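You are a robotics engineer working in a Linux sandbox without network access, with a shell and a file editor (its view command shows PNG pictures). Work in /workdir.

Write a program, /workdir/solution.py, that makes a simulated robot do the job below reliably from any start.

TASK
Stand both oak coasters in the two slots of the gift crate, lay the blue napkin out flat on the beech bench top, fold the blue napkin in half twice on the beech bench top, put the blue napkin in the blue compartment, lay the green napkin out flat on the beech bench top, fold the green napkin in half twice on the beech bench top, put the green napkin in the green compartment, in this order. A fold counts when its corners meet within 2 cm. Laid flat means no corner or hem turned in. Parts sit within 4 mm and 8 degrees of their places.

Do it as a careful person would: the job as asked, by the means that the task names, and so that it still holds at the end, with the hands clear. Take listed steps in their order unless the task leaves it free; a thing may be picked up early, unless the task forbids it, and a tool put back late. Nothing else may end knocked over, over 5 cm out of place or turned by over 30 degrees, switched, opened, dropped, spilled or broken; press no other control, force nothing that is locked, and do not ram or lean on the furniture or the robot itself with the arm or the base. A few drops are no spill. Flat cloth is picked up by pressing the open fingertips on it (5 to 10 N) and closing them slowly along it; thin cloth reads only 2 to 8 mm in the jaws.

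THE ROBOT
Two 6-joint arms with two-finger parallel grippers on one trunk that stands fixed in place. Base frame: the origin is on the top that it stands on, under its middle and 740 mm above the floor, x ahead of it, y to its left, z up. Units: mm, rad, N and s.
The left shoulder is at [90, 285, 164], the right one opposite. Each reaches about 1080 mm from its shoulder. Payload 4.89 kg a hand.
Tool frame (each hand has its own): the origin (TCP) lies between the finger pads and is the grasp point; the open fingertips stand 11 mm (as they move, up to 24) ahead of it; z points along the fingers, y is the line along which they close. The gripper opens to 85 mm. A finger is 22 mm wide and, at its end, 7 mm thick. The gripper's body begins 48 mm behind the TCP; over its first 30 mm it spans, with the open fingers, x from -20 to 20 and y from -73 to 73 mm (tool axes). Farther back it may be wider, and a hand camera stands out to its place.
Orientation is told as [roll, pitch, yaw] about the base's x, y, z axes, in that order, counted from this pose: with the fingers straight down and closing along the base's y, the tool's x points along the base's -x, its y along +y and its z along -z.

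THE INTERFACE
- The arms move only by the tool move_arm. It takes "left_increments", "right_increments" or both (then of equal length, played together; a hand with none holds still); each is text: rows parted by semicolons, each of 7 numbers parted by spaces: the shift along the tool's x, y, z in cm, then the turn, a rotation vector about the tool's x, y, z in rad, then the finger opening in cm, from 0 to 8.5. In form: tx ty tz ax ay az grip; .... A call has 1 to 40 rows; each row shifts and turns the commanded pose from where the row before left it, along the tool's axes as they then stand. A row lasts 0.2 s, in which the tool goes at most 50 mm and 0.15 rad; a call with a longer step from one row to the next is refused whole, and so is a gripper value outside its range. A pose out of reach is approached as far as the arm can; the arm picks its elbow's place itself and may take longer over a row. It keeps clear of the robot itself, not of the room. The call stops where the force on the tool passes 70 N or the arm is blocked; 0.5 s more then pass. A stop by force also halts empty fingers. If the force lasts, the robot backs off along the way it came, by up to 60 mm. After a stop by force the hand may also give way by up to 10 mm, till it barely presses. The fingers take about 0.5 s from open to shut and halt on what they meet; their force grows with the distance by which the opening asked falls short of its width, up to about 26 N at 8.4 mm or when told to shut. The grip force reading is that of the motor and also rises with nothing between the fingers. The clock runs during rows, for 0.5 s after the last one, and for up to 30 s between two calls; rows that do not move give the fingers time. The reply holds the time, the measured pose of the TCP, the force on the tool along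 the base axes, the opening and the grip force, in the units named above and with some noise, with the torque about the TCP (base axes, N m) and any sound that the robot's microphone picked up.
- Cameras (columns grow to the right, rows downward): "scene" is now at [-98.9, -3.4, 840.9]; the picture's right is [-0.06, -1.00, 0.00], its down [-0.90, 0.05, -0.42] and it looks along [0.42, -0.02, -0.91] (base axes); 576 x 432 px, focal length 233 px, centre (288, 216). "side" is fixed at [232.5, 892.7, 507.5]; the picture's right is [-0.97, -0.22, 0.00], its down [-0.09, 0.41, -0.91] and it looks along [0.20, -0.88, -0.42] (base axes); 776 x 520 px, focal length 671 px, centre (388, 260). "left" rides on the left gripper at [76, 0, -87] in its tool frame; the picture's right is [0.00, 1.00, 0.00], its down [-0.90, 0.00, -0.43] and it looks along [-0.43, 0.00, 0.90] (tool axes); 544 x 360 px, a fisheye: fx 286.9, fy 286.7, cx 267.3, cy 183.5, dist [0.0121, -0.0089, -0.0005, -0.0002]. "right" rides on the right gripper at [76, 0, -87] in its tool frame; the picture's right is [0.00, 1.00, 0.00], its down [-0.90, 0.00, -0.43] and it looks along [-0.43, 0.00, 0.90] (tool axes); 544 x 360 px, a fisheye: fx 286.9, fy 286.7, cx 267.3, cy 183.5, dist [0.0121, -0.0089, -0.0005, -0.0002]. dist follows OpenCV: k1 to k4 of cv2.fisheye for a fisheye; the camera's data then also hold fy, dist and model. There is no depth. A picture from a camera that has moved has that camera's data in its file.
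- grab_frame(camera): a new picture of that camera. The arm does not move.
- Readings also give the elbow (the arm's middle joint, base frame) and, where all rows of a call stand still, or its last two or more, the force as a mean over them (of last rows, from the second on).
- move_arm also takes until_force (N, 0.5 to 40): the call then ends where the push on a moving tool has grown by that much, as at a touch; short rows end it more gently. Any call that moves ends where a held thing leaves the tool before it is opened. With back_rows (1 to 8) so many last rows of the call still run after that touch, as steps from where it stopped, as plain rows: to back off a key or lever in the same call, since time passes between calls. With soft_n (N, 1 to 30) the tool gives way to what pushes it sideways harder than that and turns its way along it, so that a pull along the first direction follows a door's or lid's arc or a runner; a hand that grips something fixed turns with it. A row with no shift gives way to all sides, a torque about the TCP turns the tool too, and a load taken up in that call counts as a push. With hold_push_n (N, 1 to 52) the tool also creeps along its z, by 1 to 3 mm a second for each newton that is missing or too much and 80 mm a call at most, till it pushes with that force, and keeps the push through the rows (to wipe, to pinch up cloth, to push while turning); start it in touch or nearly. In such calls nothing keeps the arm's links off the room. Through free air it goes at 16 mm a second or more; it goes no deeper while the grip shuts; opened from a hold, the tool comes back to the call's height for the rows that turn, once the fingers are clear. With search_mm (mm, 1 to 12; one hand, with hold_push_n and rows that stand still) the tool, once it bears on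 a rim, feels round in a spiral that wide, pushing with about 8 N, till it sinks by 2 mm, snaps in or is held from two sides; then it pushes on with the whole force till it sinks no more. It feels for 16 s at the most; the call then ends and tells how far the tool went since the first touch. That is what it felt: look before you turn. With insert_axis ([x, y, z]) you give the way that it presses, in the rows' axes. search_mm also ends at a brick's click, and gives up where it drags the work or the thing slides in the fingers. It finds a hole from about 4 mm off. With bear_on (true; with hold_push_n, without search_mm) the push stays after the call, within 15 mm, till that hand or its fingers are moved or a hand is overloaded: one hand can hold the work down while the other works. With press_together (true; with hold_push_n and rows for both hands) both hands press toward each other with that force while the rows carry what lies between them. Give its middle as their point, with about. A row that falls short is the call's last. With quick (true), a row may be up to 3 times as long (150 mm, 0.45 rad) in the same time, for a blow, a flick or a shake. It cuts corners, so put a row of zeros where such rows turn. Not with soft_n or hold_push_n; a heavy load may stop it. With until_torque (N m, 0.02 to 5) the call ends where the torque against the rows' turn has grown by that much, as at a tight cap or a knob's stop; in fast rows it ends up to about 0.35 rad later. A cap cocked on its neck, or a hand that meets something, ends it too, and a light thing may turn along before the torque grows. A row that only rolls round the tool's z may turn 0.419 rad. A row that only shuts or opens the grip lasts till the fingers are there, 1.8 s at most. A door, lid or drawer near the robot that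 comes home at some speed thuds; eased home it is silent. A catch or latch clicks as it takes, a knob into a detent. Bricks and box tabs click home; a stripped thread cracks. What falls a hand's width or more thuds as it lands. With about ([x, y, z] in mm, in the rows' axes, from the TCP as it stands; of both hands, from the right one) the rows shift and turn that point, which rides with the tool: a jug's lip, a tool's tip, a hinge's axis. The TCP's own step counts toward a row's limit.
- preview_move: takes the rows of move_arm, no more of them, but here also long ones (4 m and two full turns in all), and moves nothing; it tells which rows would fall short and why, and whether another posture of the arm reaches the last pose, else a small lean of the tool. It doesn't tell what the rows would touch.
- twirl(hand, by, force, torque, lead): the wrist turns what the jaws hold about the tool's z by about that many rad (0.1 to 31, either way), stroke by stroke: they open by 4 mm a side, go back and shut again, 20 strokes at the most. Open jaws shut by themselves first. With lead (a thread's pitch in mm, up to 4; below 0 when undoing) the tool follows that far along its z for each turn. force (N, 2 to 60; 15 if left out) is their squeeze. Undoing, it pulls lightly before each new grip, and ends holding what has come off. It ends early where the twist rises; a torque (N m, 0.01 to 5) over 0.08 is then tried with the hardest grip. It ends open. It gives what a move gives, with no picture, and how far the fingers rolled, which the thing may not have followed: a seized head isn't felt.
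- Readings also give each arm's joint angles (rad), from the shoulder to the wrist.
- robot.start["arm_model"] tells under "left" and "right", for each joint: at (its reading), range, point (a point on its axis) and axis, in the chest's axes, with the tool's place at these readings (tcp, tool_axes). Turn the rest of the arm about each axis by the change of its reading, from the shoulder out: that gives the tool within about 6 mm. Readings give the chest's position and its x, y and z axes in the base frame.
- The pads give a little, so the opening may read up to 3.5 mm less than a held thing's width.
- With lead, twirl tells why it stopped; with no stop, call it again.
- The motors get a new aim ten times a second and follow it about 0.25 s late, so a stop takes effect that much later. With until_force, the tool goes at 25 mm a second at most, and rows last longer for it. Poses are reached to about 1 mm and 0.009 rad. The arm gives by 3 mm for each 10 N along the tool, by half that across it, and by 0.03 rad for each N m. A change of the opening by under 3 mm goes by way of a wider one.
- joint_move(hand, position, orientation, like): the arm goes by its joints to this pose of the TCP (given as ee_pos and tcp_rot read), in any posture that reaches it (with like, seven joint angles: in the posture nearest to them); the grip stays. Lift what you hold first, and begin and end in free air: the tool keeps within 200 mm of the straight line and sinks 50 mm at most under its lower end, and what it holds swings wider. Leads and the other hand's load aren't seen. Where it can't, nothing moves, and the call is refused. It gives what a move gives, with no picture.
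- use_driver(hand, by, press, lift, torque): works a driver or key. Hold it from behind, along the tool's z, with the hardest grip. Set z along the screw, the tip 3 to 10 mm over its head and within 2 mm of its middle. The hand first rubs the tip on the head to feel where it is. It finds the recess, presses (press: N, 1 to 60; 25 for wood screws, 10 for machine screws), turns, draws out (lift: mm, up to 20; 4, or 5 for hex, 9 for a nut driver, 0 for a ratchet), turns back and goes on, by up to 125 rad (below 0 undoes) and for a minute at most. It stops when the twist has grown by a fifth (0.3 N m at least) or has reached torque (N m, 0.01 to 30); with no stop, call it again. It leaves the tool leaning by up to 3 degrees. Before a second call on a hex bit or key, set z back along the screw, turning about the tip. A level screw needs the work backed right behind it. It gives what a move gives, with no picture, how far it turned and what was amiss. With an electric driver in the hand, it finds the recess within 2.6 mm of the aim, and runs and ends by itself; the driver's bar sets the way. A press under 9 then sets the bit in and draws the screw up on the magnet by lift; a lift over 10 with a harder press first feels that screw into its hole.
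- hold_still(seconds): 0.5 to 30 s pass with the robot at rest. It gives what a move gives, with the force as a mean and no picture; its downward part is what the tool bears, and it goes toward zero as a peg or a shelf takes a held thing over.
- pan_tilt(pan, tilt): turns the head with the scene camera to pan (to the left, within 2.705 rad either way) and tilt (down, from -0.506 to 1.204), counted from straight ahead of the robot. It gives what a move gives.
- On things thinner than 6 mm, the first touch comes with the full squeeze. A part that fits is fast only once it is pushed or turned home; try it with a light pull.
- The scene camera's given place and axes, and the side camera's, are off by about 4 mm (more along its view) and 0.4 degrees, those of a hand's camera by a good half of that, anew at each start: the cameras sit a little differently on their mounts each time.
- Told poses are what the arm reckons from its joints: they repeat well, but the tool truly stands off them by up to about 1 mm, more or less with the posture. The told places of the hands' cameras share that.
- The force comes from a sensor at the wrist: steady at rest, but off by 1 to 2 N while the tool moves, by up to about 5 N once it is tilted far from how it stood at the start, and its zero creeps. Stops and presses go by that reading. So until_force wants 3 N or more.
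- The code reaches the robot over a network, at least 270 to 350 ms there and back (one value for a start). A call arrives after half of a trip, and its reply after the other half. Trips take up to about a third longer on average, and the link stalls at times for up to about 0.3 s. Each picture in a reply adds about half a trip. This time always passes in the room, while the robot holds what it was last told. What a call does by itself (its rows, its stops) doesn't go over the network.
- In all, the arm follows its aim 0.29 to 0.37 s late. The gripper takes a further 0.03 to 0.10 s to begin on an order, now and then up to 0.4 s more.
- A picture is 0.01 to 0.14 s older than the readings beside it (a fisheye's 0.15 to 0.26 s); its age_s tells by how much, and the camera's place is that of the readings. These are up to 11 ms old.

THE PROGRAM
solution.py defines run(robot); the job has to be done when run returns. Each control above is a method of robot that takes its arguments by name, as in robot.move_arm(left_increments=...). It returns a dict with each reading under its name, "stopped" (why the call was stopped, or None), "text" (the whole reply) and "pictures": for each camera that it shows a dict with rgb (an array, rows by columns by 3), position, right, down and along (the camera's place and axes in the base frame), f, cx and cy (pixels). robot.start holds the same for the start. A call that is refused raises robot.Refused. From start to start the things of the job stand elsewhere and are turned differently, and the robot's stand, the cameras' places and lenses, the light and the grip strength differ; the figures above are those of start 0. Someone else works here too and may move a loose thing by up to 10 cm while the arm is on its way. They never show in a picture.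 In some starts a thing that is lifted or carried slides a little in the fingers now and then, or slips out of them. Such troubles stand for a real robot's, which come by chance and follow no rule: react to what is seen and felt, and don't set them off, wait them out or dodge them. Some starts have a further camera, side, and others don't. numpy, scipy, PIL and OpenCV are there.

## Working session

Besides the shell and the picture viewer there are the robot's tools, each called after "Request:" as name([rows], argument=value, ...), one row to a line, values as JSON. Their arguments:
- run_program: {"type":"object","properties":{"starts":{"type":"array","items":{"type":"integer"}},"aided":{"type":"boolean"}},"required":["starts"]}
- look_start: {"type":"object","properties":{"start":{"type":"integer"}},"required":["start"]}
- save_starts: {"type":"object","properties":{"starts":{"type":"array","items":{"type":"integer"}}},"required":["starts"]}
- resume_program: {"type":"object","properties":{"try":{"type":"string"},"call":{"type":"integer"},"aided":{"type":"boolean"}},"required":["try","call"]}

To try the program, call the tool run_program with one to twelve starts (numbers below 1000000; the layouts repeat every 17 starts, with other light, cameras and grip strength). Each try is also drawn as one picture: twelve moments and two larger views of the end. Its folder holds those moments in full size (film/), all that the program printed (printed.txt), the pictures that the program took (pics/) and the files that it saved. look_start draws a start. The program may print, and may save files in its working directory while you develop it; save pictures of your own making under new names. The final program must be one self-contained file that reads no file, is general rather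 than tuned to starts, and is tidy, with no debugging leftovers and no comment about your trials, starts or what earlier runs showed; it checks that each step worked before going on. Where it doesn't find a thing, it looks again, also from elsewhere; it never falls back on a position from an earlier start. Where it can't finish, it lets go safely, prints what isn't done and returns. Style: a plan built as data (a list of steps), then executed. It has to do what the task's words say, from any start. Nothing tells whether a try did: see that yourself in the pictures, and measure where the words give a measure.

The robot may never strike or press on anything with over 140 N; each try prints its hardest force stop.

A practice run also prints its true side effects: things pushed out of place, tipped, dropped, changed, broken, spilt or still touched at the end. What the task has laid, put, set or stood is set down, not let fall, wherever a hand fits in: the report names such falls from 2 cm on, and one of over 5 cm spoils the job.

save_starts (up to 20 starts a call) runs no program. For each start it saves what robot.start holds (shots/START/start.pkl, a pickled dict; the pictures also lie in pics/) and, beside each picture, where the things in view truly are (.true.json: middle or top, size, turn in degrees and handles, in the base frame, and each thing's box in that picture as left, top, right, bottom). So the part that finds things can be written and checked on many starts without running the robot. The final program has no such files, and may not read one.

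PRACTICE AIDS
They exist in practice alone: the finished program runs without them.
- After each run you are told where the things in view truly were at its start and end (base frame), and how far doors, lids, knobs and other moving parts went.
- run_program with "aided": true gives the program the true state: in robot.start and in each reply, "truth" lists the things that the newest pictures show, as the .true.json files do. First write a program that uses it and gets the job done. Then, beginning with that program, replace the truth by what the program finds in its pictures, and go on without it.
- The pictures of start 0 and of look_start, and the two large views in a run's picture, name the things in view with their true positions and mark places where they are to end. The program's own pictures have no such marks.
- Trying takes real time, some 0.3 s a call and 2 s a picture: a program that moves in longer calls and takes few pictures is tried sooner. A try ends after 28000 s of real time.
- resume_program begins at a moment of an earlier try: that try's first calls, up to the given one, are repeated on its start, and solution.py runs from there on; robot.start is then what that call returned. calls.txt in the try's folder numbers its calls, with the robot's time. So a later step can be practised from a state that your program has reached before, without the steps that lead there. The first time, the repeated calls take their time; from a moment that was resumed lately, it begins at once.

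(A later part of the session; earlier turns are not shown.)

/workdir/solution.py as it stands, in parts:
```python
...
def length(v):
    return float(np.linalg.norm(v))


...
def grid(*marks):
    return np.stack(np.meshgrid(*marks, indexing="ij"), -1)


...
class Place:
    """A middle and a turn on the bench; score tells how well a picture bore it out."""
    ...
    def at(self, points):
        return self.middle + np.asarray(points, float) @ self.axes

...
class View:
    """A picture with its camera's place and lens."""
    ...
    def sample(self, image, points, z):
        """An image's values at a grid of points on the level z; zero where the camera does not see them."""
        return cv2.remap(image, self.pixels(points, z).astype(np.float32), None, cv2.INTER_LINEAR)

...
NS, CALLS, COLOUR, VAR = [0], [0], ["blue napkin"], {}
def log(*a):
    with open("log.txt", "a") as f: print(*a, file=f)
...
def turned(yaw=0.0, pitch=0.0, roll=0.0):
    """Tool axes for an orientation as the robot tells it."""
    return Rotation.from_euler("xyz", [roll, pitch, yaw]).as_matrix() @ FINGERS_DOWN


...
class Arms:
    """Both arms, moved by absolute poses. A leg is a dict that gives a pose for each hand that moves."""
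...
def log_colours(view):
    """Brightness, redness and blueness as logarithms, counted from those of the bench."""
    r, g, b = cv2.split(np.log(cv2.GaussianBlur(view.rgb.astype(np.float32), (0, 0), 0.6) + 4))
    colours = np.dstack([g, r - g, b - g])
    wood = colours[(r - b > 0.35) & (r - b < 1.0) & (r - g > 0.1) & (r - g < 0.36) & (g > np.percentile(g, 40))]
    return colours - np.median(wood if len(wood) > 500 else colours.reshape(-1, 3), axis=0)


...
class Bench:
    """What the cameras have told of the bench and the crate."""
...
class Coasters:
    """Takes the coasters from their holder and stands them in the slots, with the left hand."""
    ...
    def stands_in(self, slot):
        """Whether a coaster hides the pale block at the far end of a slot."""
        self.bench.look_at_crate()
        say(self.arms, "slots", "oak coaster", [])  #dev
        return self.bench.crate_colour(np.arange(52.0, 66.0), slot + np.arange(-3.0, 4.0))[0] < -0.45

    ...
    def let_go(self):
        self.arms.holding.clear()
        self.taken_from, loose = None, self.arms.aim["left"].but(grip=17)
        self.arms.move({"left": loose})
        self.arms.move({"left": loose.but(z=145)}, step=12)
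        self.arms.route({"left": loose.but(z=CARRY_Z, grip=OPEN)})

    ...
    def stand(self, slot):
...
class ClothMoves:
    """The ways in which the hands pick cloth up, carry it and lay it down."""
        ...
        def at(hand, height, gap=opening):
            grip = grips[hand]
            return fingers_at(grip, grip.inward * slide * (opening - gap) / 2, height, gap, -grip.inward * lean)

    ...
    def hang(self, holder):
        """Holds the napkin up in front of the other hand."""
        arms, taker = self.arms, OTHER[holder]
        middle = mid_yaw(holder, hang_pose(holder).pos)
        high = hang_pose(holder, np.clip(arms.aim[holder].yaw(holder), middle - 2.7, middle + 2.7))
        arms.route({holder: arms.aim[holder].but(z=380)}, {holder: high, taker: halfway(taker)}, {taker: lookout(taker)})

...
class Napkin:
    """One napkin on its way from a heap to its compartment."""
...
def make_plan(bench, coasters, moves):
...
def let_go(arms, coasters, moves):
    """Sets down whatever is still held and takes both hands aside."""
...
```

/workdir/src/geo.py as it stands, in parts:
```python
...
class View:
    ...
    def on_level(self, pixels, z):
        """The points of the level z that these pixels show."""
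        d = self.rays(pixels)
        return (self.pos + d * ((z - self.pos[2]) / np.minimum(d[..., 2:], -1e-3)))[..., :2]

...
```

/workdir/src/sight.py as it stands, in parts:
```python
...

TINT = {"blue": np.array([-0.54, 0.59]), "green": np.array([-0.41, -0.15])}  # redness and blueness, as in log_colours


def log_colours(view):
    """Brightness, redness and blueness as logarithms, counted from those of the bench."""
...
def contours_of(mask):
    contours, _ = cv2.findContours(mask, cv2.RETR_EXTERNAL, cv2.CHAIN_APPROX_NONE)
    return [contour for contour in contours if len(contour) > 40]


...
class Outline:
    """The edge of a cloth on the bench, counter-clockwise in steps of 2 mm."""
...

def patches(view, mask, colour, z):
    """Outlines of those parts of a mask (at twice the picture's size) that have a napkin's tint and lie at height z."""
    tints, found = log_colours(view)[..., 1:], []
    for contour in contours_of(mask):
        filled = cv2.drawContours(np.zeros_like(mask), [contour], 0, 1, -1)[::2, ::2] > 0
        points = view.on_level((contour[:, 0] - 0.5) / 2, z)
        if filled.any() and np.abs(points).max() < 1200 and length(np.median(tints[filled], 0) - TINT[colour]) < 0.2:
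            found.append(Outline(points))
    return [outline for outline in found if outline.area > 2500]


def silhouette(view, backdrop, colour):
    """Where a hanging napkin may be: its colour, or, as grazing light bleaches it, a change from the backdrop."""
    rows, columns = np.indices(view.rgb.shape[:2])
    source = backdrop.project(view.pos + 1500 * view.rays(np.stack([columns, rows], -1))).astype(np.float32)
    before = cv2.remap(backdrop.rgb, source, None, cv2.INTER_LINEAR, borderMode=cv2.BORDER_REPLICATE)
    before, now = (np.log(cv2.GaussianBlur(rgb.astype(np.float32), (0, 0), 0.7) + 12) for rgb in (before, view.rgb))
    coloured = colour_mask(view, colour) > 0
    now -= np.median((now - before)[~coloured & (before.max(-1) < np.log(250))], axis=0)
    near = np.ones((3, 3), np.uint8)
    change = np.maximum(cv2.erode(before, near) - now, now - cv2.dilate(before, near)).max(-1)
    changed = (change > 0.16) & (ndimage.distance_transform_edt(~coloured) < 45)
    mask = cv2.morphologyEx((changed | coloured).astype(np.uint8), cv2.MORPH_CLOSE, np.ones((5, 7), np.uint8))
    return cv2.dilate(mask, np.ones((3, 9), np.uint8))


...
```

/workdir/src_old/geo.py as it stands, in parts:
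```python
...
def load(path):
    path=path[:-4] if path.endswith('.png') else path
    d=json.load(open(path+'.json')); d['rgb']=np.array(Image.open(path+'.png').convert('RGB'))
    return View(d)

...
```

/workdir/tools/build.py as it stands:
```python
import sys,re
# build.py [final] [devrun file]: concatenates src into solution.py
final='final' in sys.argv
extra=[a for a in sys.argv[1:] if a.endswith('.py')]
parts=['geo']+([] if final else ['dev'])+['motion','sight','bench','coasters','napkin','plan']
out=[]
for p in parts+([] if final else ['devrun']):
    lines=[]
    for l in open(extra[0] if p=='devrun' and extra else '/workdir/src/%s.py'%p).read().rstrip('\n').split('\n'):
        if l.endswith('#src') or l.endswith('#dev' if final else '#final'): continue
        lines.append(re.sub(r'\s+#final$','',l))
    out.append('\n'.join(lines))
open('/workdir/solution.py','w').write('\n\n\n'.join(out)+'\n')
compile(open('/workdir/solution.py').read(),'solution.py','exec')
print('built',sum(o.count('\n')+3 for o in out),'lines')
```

```bash
cd /workdir; cat > tools/dry.py <<'E'
import sys,os,glob,json,pickle,time
import numpy as np
from PIL import Image
os.makedirs('/tmp/dry_start1',exist_ok=True); os.chdir('/tmp/dry_start1')
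if os.path.exists('log.txt'): os.remove('log.txt')
sys.path.insert(0,'/workdir'); sys.path.insert(0,'/workdir/src_old')
import solution as S, kin
from scipy.spatial.transform import Rotation as R
def pic(pat,k=0):
    f=sorted(glob.glob('/workdir/'+pat))[k]
    d=json.load(open(f[:-4]+'.json')); d['rgb']=np.array(Image.open(f).convert('RGB')); return d
class Fake:
    class Refused(Exception): pass
    def __init__(s):
        s.start=pickle.load(open('/workdir/shots/6/start.pkl','rb')); s.r=dict(s.start); s.queue=[]; s.held=2.0
        s.p={h:np.array(s.start[h+'_ee_pos'],float) for h in S.HANDS}; s.R={h:S.turned(0) for h in S.HANDS}
        s.q={h:np.array(s.start[h+'_joint angles'])[kin.J] for h in S.HANDS}; s.seen=set()
    def move_arm(s,**kw):
        import inspect
        who=[f.function for f in inspect.stack()[1:7] if f.function not in('play','follow','move','route','g')][:1]
        for h in S.HANDS:
            if h+'_increments' not in kw: continue
            rows=np.array([r.split() for r in kw[h+'_increments'].split(';')],float); assert len(rows)<=40
            rng=np.array([kin.M[h]['range'][j] for j in kin.J]); bad=None
            for r in rows:
                if np.linalg.norm(r[:3])>5 or np.linalg.norm(r[3:6])>0.15: print('TOO LONG',who,r)
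                s.p[h]=s.p[h]+s.R[h]@r[:3]*10; s.R[h]=s.R[h]@R.from_rotvec(r[3:6]).as_matrix()
                s.q[h],e=kin.ik(h,s.p[h],s.R[h],s.q[h]); m=np.minimum(s.q[h]-rng[:,0],rng[:,1]-s.q[h])
                if e>0.01 or m.min()<0: bad=(s.p[h].round().tolist(),round(e,3),int(m.argmin()),round(m.min(),2))
            if bad: print('REACH',who,h,bad)
            s.r[h+'_ee_pos']=s.p[h].tolist(); s.r[h+'_tcp_rot']=R.from_matrix(s.R[h]@S.FINGERS_DOWN).as_euler('xyz').tolist()
            s.r[h+'_opening']=max(rows[-1,6]*10,s.held)
        s.r['t']+=len(rows)*0.2+0.9; s.r['stopped']=None; s.r['text']=''
        return dict(s.r)
    def grab_frame(s,camera):
        d=s.queue.pop(0) if len(s.queue)>1 else s.queue[0]
        return {'pictures':{camera:d},'truth':d.get('truth')}
S.VAR.update(limit=1100, press2=9.0, end=35.0, pin=14.0,tips=[(0, 30, 0.0), (0.7, 40, np.pi / 2)])
F=Fake(); A=S.Arms(F); B=S.Bench(A); C=S.Coasters(B); M=S.ClothMoves(B); S.make_plan(B,C,M)
def T(name,f,*q):
    F.queue=list(q) or F.queue; t=time.time(); t0=F.r['t']
    try: r=f()
    except S.Trouble as e: r='Trouble '+str(e)
    print(name,'->',r,'cpu %.1f sim %.0f'%(time.time()-t,F.r['t']-t0))
P=lambda r,p,k=0: pic('runs/%s/snaps/*%s*.png'%(r,p),k)
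r='016_start23'
T('camera',B.check_camera,P(r,'all_scene'),P(r,'crate',0),P(r,'crate',1))
T('stands',lambda:C.stands_in(-12.25),P(r,'crate',1)); F.held=10
T('stand',lambda:C.stand(-12.25),P(r,'high'),P(r,'close'),P(r,'over'))
T('stands',lambda:(C.stands_in(-12.25),C.stands_in(12.25)),P(r,'placed'))
T('take',C.take,P(r,'high',1),P(r,'close',1)); T('letgo',lambda:S.let_go(A,C,M)); F.held=2
T('back',B.note_backgrounds,P(r,'placed',1),P('011_start0','backdrop'))
N=S.Napkin(M,'blue'); r='011_start0'
T('flat',N.is_flat,P(r,'heap')); T('shake',N.open_up,*[P(r,'scan',k) for k in range(6)])
T('flat',N.is_flat,P(r,'laid2')); T('hem',N.open_up)
for k in (3,4): T('flat',N.is_flat,P(r,'laid%d'%k)); T('hem',N.open_up)
N.hem_lays=3; T('flat',N.is_flat,P('014_start0','laid')); T('flip',N.open_up)
T('fold1',N.fold_once); T('halved',N.is_halved,P('014_start0','fold1'));  T('fold2',N.fold_again); T('letgo',lambda:S.let_go(A,C,M)); F.held=9; T('fold2',N.fold_again)
T('quart',N.is_quartered,P('014_start0','fold2')); T('stow',N.stow); T('stowed',N.is_stowed,P('014_start0','end'))
G=S.Napkin(M,'green'); T('stow',G.stow,P('011_start5','laid0'))
for r,k in (('011_start5',1),('011_start3',4),('011_start2',2),('011_start1',0),('011_start1',3),('011_start2',3)):
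    G.hem_lays=0; G.held_side=np.array([-1.,0]); T('flat',G.is_flat,P(r,'laid%d'%k)); T('hem',G.open_up)
M.hang('left'); A.holding={'left':0.3}; T('letgo',lambda:S.let_go(A,C,M))
os.system('cut -c1-150 log.txt | grep -v "^pinched\|^taut\|^down\|^unp\|^lifted"')
E
python3 tools/dry.py
```

```text
spot [468.8 -23.1] -0.0036295059698909504 1.4082940816879272
crate [477.5 -24.9] 0.2 deg, scores 1.41 0.83 true []
crate [478.1 -23.3] 0.2 deg, scores 1.42 0.90 true []
camera error [0.3 0.8]
crate [477.8 -24.1] 0.2 deg, scores 1.41 0.90 true []
slots t 12.900000000000002  TRUE []
edge [493.  461.8] 24.2 deg, score 0.62 true []
edge [492.6 461.6] 24.1 deg, score 0.72 true []
grasp t 23.000000000000004 L [493, 462, 96] o10.0 f[0, 0, 0] TRUE []
crate [478.2 -24.1] 0.2 deg, scores 1.38 0.55 true []
lowered [0. 0.] t 37.300000000000004 L [478, -36, 88] o10.0 f[0, 0, 0] TRUE []
crate [478.2 -24. ] 0.3 deg, scores 1.42 0.79 true []
slots t 43.300000000000004  TRUE []
crate [478.2 -24. ] 0.3 deg, scores 1.42 0.79 true []
slots t 44.800000000000004  TRUE []
edge [471.8 512.2] 24.1 deg, score 0.52 true []
edge [470.3 512.6] 24.4 deg, score 0.65 true []
grasp t 54.900000000000006 L [470, 513, 96] o10.0 f[0, 0, 0] TRUE []
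lowered [0. 0.] t 68.00000000000001 L [470, 513, 88] o10.0 f[0, 0, 0] TRUE []
crate [478.  -24.1] 0.2 deg, scores 1.42 0.65 true []
seen area 0.23 quad [[340, -258], [496, -341], [527, -289], [444, -182]] sides [177.  61. 135. 129.] dents [ 9.  9. 34. 34.] t 97.5  TRUE []
hems []  lays 0
tip 1.1 right [ 372.8 -254.6] yaw -0.07
take: length 207 tip [23.2 36.1] spot [-17.9  41.4]
taken t 133.3 L [315, -104, 367] o2.0 f[0, 0, 0] R [345, -160, 540] o2.0 f[0, 0, 0] TRUE []
crate [470.2 -25.7] 0.1 deg, scores 1.18 0.70 true []
seen area 0.32 quad [[469, -53], [382, -217], [555, -218], [548, -94]] sides [186. 173. 124.  89.] dents [9. 5. 4. 4.] t 157.5  TRUE []
hems []  lays 0
tip 4.1 right [ 510.1 -111.5] yaw 2.17
crate [469.9 -25.6] 0.0 deg, scores 1.22 0.70 true []
seen area 0.34 quad [[389, -66], [408, -218], [556, -218], [539, -65]] sides [152. 149. 153. 150.] dents [ 1.  3. 21. 21.] t 215.80000000000007  TRUE 
hems []  lays 0
tip 3.4 right [ 510.4 -112.6] yaw 2.21
crate [470.4 -25.7] 0.1 deg, scores 1.22 0.69 true []
seen area 0.35 quad [[390, -64], [414, -218], [554, -218], [545, -69]] sides [156. 140. 149. 155.] dents [ 1.  1. 16. 16.] t 274.3  TRUE []
hems []  lays 0
tip 2.8 right [ 510.8 -110.5] yaw 2.26
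seen area 0.97 quad [[105, 119], [108, -133], [357, -131], [353, 113]] sides [252. 249. 244. 248.] dents [11. 10.  7. 11.] t 330.69999999999965  TRUE 
hems [(2.0, [[322.0, 93.0], [325.0, -112.0]]), (2.1, [[128.0, -101.0], [337.0, -99.0]])] square lays 3
seen area 0.97 quad [[105, 119], [108, -133], [357, -131], [353, 113]] sides [252. 249. 244. 248.] dents [11. 10.  7. 11.] t 364.6999999999997  TRUE [
seen area 0.50 quad [[103, -64], [357, -67], [355, 56], [107, 63]] sides [254. 123. 248. 128.] dents [2. 3. 5. 5.] t 389.2999999999997  TRUE []
seen area 0.50 quad [[103, -64], [357, -67], [355, 56], [107, 63]] sides [254. 123. 248. 128.] dents [2. 3. 5. 5.] t 412.7999999999998  TRUE []
seen area 0.24 quad [[180, -53], [307, -62], [309, 58], [194, 79]] sides [127. 120. 118. 133.] dents [ 8.  3. 11. 11.] t 438.3999999999998  TRUE []
carried t 456.79999999999984 R [426, -134, 200] o9.0 f[0, 0, 0] TRUE []
crate [474.  -28.9] -0.1 deg, scores 1.42 0.63 true []
contents area 14133 box [129. 164. 129. 164.] at [20.  6.] t 467.99999999999983  TRUE []
crate [477.3  23.5] -0.0 deg, scores 1.09 0.73 true []
crate [477.3  23.5] -0.0 deg, scores 1.12 0.73 true []
seen area 0.25 quad [[402, 57], [401, 57], [572, 207], [409, 221]] sides [  1. 228. 164. 164.] dents [-8. 13. 11.  6.] t 474.49999999999983  TRUE []
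carried t 490.6999999999998 L [429, 79, 200] o9.0 f[0, 0, 0] TRUE []
crate [477.6  23.3] -0.0 deg, scores 1.11 0.73 true []
seen area 0.26 quad [[390, 71], [399, 66], [581, 205], [407, 222]] sides [ 11. 228. 175. 152.] dents [ 4. 19. 19.  7.] t 504.59999999999985  TRUE []
hems []  lays 0
tip 6.8 left [476.6  97.5] yaw -2.00
seen area 0.63 quad [[88, 162], [117, -160], [299, -64], [201, 144]] sides [323. 206. 230. 115.] dents [57.  1.  3. 57.] t 559.3999999999995  TRUE []
hems [(2.3, [[172.0, 123.0], [266.0, -64.0]]), (6.5, [[114.0, -125.0], [272.0, -48.0]])]  lays 0
seen area 0.71 quad [[69, -14], [96, -170], [339, -169], [310, 31]] sides [159. 244. 202. 246.] dents [6. 3. 3. 6.] t 593.3999999999994  TRUE []
hems [(1.9, [[90.0, -49.0], [299.0, -7.0]]), (2.4, [[117.0, -149.0], [322.0, -140.0]])]  lays 0
seen area 0.60 quad [[-35, -51], [167, -184], [302, 22], [100, 154]] sides [241. 246. 241. 246.] dents [134.  24.  21. 134.] t 625.9999999999993  TRUE
hems [(5.2, [[93.0, 96.0], [265.0, -3.0]]), (6.6, [[161.0, -136.0], [260.0, 15.0]])]  lays 0
seen area 0.58 quad [[97, 182], [111, -141], [263, -46], [201, 169]] sides [323. 179. 223. 105.] dents [43.  5.  6. 43.] t 659.1999999999991  TRUE []
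hems [(6.3, [[175.0, 146.0], [252.0, -25.0]]), (6.5, [[102.0, -106.0], [255.0, -13.0]])]  lays 0
seen area 0.94 quad [[97, 67], [102, -171], [348, -161], [345, 76]] sides [238. 246. 237. 248.] dents [4. 2. 8. 8.] t 693.399999999999  TRUE []
hems [(0.8, [[121.0, -138.0], [326.0, -130.0]]), (1.7, [[119.0, 36.0], [326.0, 43.0]])] square lays 0
camera -> None cpu 1.7 sim 11
stands -> False cpu 0.5 sim 2
stand -> None cpu 1.1 sim 29
stands -> (np.True_, np.False_) cpu 1.1 sim 3
take -> None cpu 0.4 sim 14
letgo -> None cpu 0.0 sim 19
back -> None cpu 1.0 sim 18
flat -> False cpu 0.2 sim 2
shake -> None cpu 1.8 sim 54
flat -> False cpu 0.9 sim 6
hem -> Trouble the second hand did not catch the hanging napkin cpu 5.3 sim 53
flat -> False cpu 0.9 sim 6
hem -> Trouble the second hand did not catch the hanging napkin cpu 4.7 sim 53
flat -> False cpu 1.3 sim 6
hem -> Trouble the second hand did not catch the hanging napkin cpu 4.5 sim 53
flat -> False cpu 0.2 sim 4
flip -> None cpu 0.2 sim 32
fold1 -> None cpu 0.3 sim 25
halved -> True cpu 0.2 sim 2
fold2 -> Trouble the pinch did not catch the cloth cpu 0.1 sim 17
letgo -> None cpu 0.0 sim 4
fold2 -> None cpu 0.3 sim 25
quart -> False cpu 0.2 sim 4
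stow -> None cpu 0.1 sim 27
stowed -> True cpu 0.6 sim 3
stow -> None cpu 1.3 sim 31
flat -> False cpu 0.9 sim 6
hem -> Trouble the second hand did not catch the hanging napkin cpu 4.4 sim 52
flat -> False cpu 0.2 sim 3
hem -> None cpu 0.2 sim 31
flat -> False cpu 0.2 sim 3
hem -> None cpu 0.2 sim 29
flat -> False cpu 0.2 sim 4
hem -> None cpu 0.2 sim 30
flat -> False cpu 0.2 sim 3
hem -> None cpu 0.2 sim 31
flat -> False cpu 0.2 sim 3
hem -> None cpu 0.2 sim 30
letgo -> None cpu 0.1 sim 22/workdir/tools/dry.py:64: SyntaxWarning: invalid escape sequence '\|'
  os.system('cut -c1-150 log.txt | grep -v "^pinched\|^taut\|^down\|^unp\|^lifted"')
```

```bash
cd /workdir; cat > /tmp/t.py <<'E'
import sys,glob,json; sys.path.insert(0,'/workdir')
from solution import *
np.set_printoptions(precision=2)
def load(f):
    d=json.load(open(f[:-4]+'.json')); d['rgb']=np.array(Image.open(f).convert('RGB')); return View(d),d
for d in sorted(glob.glob('/workdir/runs/011*')+glob.glob('/workdir/runs/007*')):
    out=[]
    for f in sorted(glob.glob(d+'/snaps/*laid*.png')+glob.glob(d+'/snaps/*heap*.png'))[:3]:
        v,j=load(f); L=log_colours(v)
        T=[t for t in j['truth'] if 'napkin' in t['name']]; t=min(T,key=lambda t:length(np.array(t['centre'][:2])-v.pos[:2]))
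        pts=Place(t['centre'][:2],0).at(grid(np.arange(-20.,20),np.arange(-20.,20)))
        out.append('%s %s'%(np.median(v.sample(L,pts,5),axis=(0,1)),np.median(v.sample(v.rgb,pts,5),axis=(0,1)).astype(int)))
    print(d[-10:],t['name'][:5],*out)
E
python3 /tmp/t.py
```

```text
007_start0 blue  [-0.66 -0.57  0.62] [ 65  98 131] [-0.8  -0.88  0.72] [28 58 86] [-0.68 -0.8   0.7 ] [35 65 94]
007_start1 green [-0.29 -0.4  -0.14] [109 127  75] [-0.46 -0.42 -0.28] [ 91 111  57] [-0.37 -0.41 -0.23] [106 128  69]
07_start10 green [-0.39 -0.36 -0.13] [106 113  68] [-0.34 -0.39 -0.23] [119 135  73] [-0.35 -0.34 -0.22] [124 141  77]
007_start2 green [-0.25 -0.42 -0.13] [113 139  86] [-0.73 -0.44 -0.52] [64 80 32] [-0.43 -0.42 -0.25] [104 130  71]
007_start3 green [-0.27 -0.42 -0.15] [106 130  77] [-0.44 -0.42 -0.25] [ 88 113  61] [-0.39 -0.44 -0.23] [ 99 125  69]
007_start4 blue  [-0.55 -0.44  0.54] [ 82 109 137] [-0.68 -0.64  0.63] [ 58  93 127] [-0.61 -0.62  0.62] [ 58  91 122]
007_start5 green [-0.26 -0.44 -0.19] [ 82 104  56] [-0.65 -0.45 -0.59] [53 68 23] [-0.66 -0.48 -0.56] [50 66 23]
007_start6 green [-0.33 -0.45 -0.25] [ 88 110  57] [-0.44 -0.47 -0.36] [76 98 45] [-0.4  -0.46 -0.32] [ 87 112  53]
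007_start7 green [-0.26 -0.38 -0.08] [105 135  96] [-0.38 -0.42 -0.22] [101 135  81] [-0.26 -0.41 -0.17] [104 138  88]
007_start9 green [-0.42 -0.43 -0.16] [77 93 53] [-0.5  -0.47 -0.41] [67 87 37] [-0.41 -0.46 -0.32] [69 88 41]
011_start0 blue  [-0.66 -0.57  0.62] [ 65  98 131] [-0.87 -0.95  0.73] [24 53 79] [-0.9  -0.97  0.73] [23 53 79]
011_start1 green [-0.29 -0.4  -0.14] [109 127  75] [-0.53 -0.43 -0.32] [ 84 103  50] [-0.4  -0.42 -0.25] [ 98 120  64]
011_start2 green [-0.25 -0.42 -0.13] [113 138  85] [-0.56 -0.45 -0.34] [ 82 104  52] [-0.54 -0.45 -0.34] [ 79 101  50]
011_start3 green [-0.28 -0.42 -0.15] [105 130  77] [-0.74 -0.46 -0.49] [61 76 31] [-0.36 -0.44 -0.21] [ 96 122  68]
011_start4 blue  [-0.55 -0.44  0.54] [ 83 109 137] [-1.07 -0.86  0.68] [27 58 84] [-0.68 -0.64  0.63] [ 61  98 133]
011_start5 green [-0.27 -0.44 -0.2 ] [ 82 103  56] [-0.67 -0.47 -0.57] [52 69 24] [-0.48 -0.47 -0.38] [65 85 37]
```

```bash
cd /workdir; python3 - <<'E'
s=open('src/sight.py').read()
s=s.replace('''TINT = {"blue": np.array([-0.54, 0.59]), "green": np.array([-0.41, -0.15])}  # redness and blueness, as in log_colours


''','')
i=s.index("def patches"); j=s.index("def silhouette")
s=s[:i]+'''def patches(view, mask, colour, z):
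    """Outlines of the parts of a colour mask, at twice the picture's size, that lie at height z; teal is not blue."""
    blueness, found = log_colours(view)[..., 2], []
    for contour in contours_of(mask):
        filled = cv2.drawContours(np.zeros_like(mask), [contour], 0, 1, -1)[::2, ::2] > 0
        points = view.on_level((contour[:, 0] - 0.5) / 2, z)
        if filled.any() and np.abs(points).max() < 1200 and (colour != "blue" or np.median(blueness[filled]) > 0.41):
            found.append(Outline(points))
    return [outline for outline in found if outline.area > 2500]


'''+s[j:]
open('src/sight.py','w').write(s)
E
sed -i 's/^os.system.*/os.system("grep -e ^seen -e ^hems -e ^tip log.txt | cut -c1-150")/' tools/dry.py
python3 tools/build.py; python3 tools/dry.py 2>&1 | grep -v cpu | head -24
```

```text
built 1366 lines
seen area 0.23 quad [[340, -258], [496, -341], [527, -289], [444, -182]] sides [177.  61. 135. 129.] dents [ 9.  9. 34. 34.] t 97.5  TRUE []
hems []  lays 0
tip 1.1 right [ 372.8 -254.6] yaw -0.07
seen area 0.44 quad [[122, -108], [154, -123], [253, 67], [76, 173]] sides [ 35. 214. 206. 285.] dents [ 1.  9. 21. 21.] t 155.4  TRUE []
hems [(4.0, [[129.0, -97.0], [210.0, 71.0]])]  lays 0
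seen area 0.89 quad [[86, 78], [109, -167], [319, -152], [337, 86]] sides [246. 210. 239. 252.] dents [10.  1. 11. 11.] t 187.60000000000002  TRUE []
hems [(2.3, [[107.0, 47.0], [318.0, 54.0]]), (2.4, [[120.0, 61.0], [139.0, -144.0]])] square lays 1
seen area 0.96 quad [[97, -156], [342, -180], [366, 69], [117, 79]] sides [246. 250. 250. 236.] dents [8. 8. 5. 4.] t 220.80000000000007  TRUE []
hems [(1.6, [[312.0, -157.0], [332.0, 52.0]]), (2.1, [[120.0, -126.0], [325.0, -146.0]])] square lays 2
seen area 0.97 quad [[105, 119], [108, -133], [357, -131], [353, 113]] sides [252. 249. 244. 248.] dents [11. 10.  7. 11.] t 254.20000000000007  TRUE 
hems [(2.0, [[322.0, 93.0], [325.0, -112.0]]), (2.4, [[125.0, 87.0], [333.0, 82.0]])] square lays 3
seen area 0.97 quad [[105, 119], [108, -133], [357, -131], [353, 113]] sides [252. 249. 244. 248.] dents [11. 10.  7. 11.] t 288.2000000000001  TRUE [
seen area 0.50 quad [[103, -64], [357, -67], [355, 56], [107, 63]] sides [254. 123. 248. 128.] dents [2. 3. 5. 5.] t 312.8000000000001  TRUE []
seen area 0.50 quad [[103, -64], [357, -67], [355, 56], [107, 63]] sides [254. 123. 248. 128.] dents [2. 3. 5. 5.] t 336.3000000000002  TRUE []
seen area 0.24 quad [[180, -53], [307, -62], [309, 58], [194, 79]] sides [127. 120. 118. 133.] dents [ 8.  3. 11. 11.] t 361.9000000000002  TRUE []
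seen area 0.37 quad [[90, 136], [96, -139], [207, -100], [197, 69]] sides [275. 118. 169. 126.] dents [25. 25. 20. 20.] t 397.10000000000025  TRUE []
seen area 0.58 quad [[-20, -58], [176, -180], [319, 50], [123, 172]] sides [231. 271. 231. 271.] dents [133.  25.  25. 133.] t 427.5000000000003  TRUE
hems [(1.2, [[159.0, -146.0], [266.0, 31.0]]), (5.0, [[115.0, 135.0], [268.0, 18.0]])]  lays 0
seen area 0.63 quad [[88, 162], [117, -160], [299, -64], [201, 144]] sides [323. 206. 230. 115.] dents [57.  1.  3. 57.] t 459.9000000000003  TRUE []
hems [(2.3, [[172.0, 123.0], [266.0, -64.0]]), (6.5, [[114.0, -125.0], [272.0, -48.0]])]  lays 0
seen area 0.71 quad [[69, -14], [96, -170], [339, -169], [310, 31]] sides [159. 244. 202. 246.] dents [6. 3. 3. 6.] t 493.9000000000004  TRUE []
hems [(1.9, [[90.0, -49.0], [299.0, -7.0]]), (2.4, [[117.0, -149.0], [322.0, -140.0]])]  lays 0
seen area 0.60 quad [[-35, -51], [167, -184], [302, 22], [100, 154]] sides [241. 246. 241. 246.] dents [134.  24.  21. 134.] t 526.5000000000002  TRUE
hems [(5.2, [[93.0, 96.0], [265.0, -3.0]]), (6.6, [[161.0, -136.0], [260.0, 15.0]])]  lays 0
```

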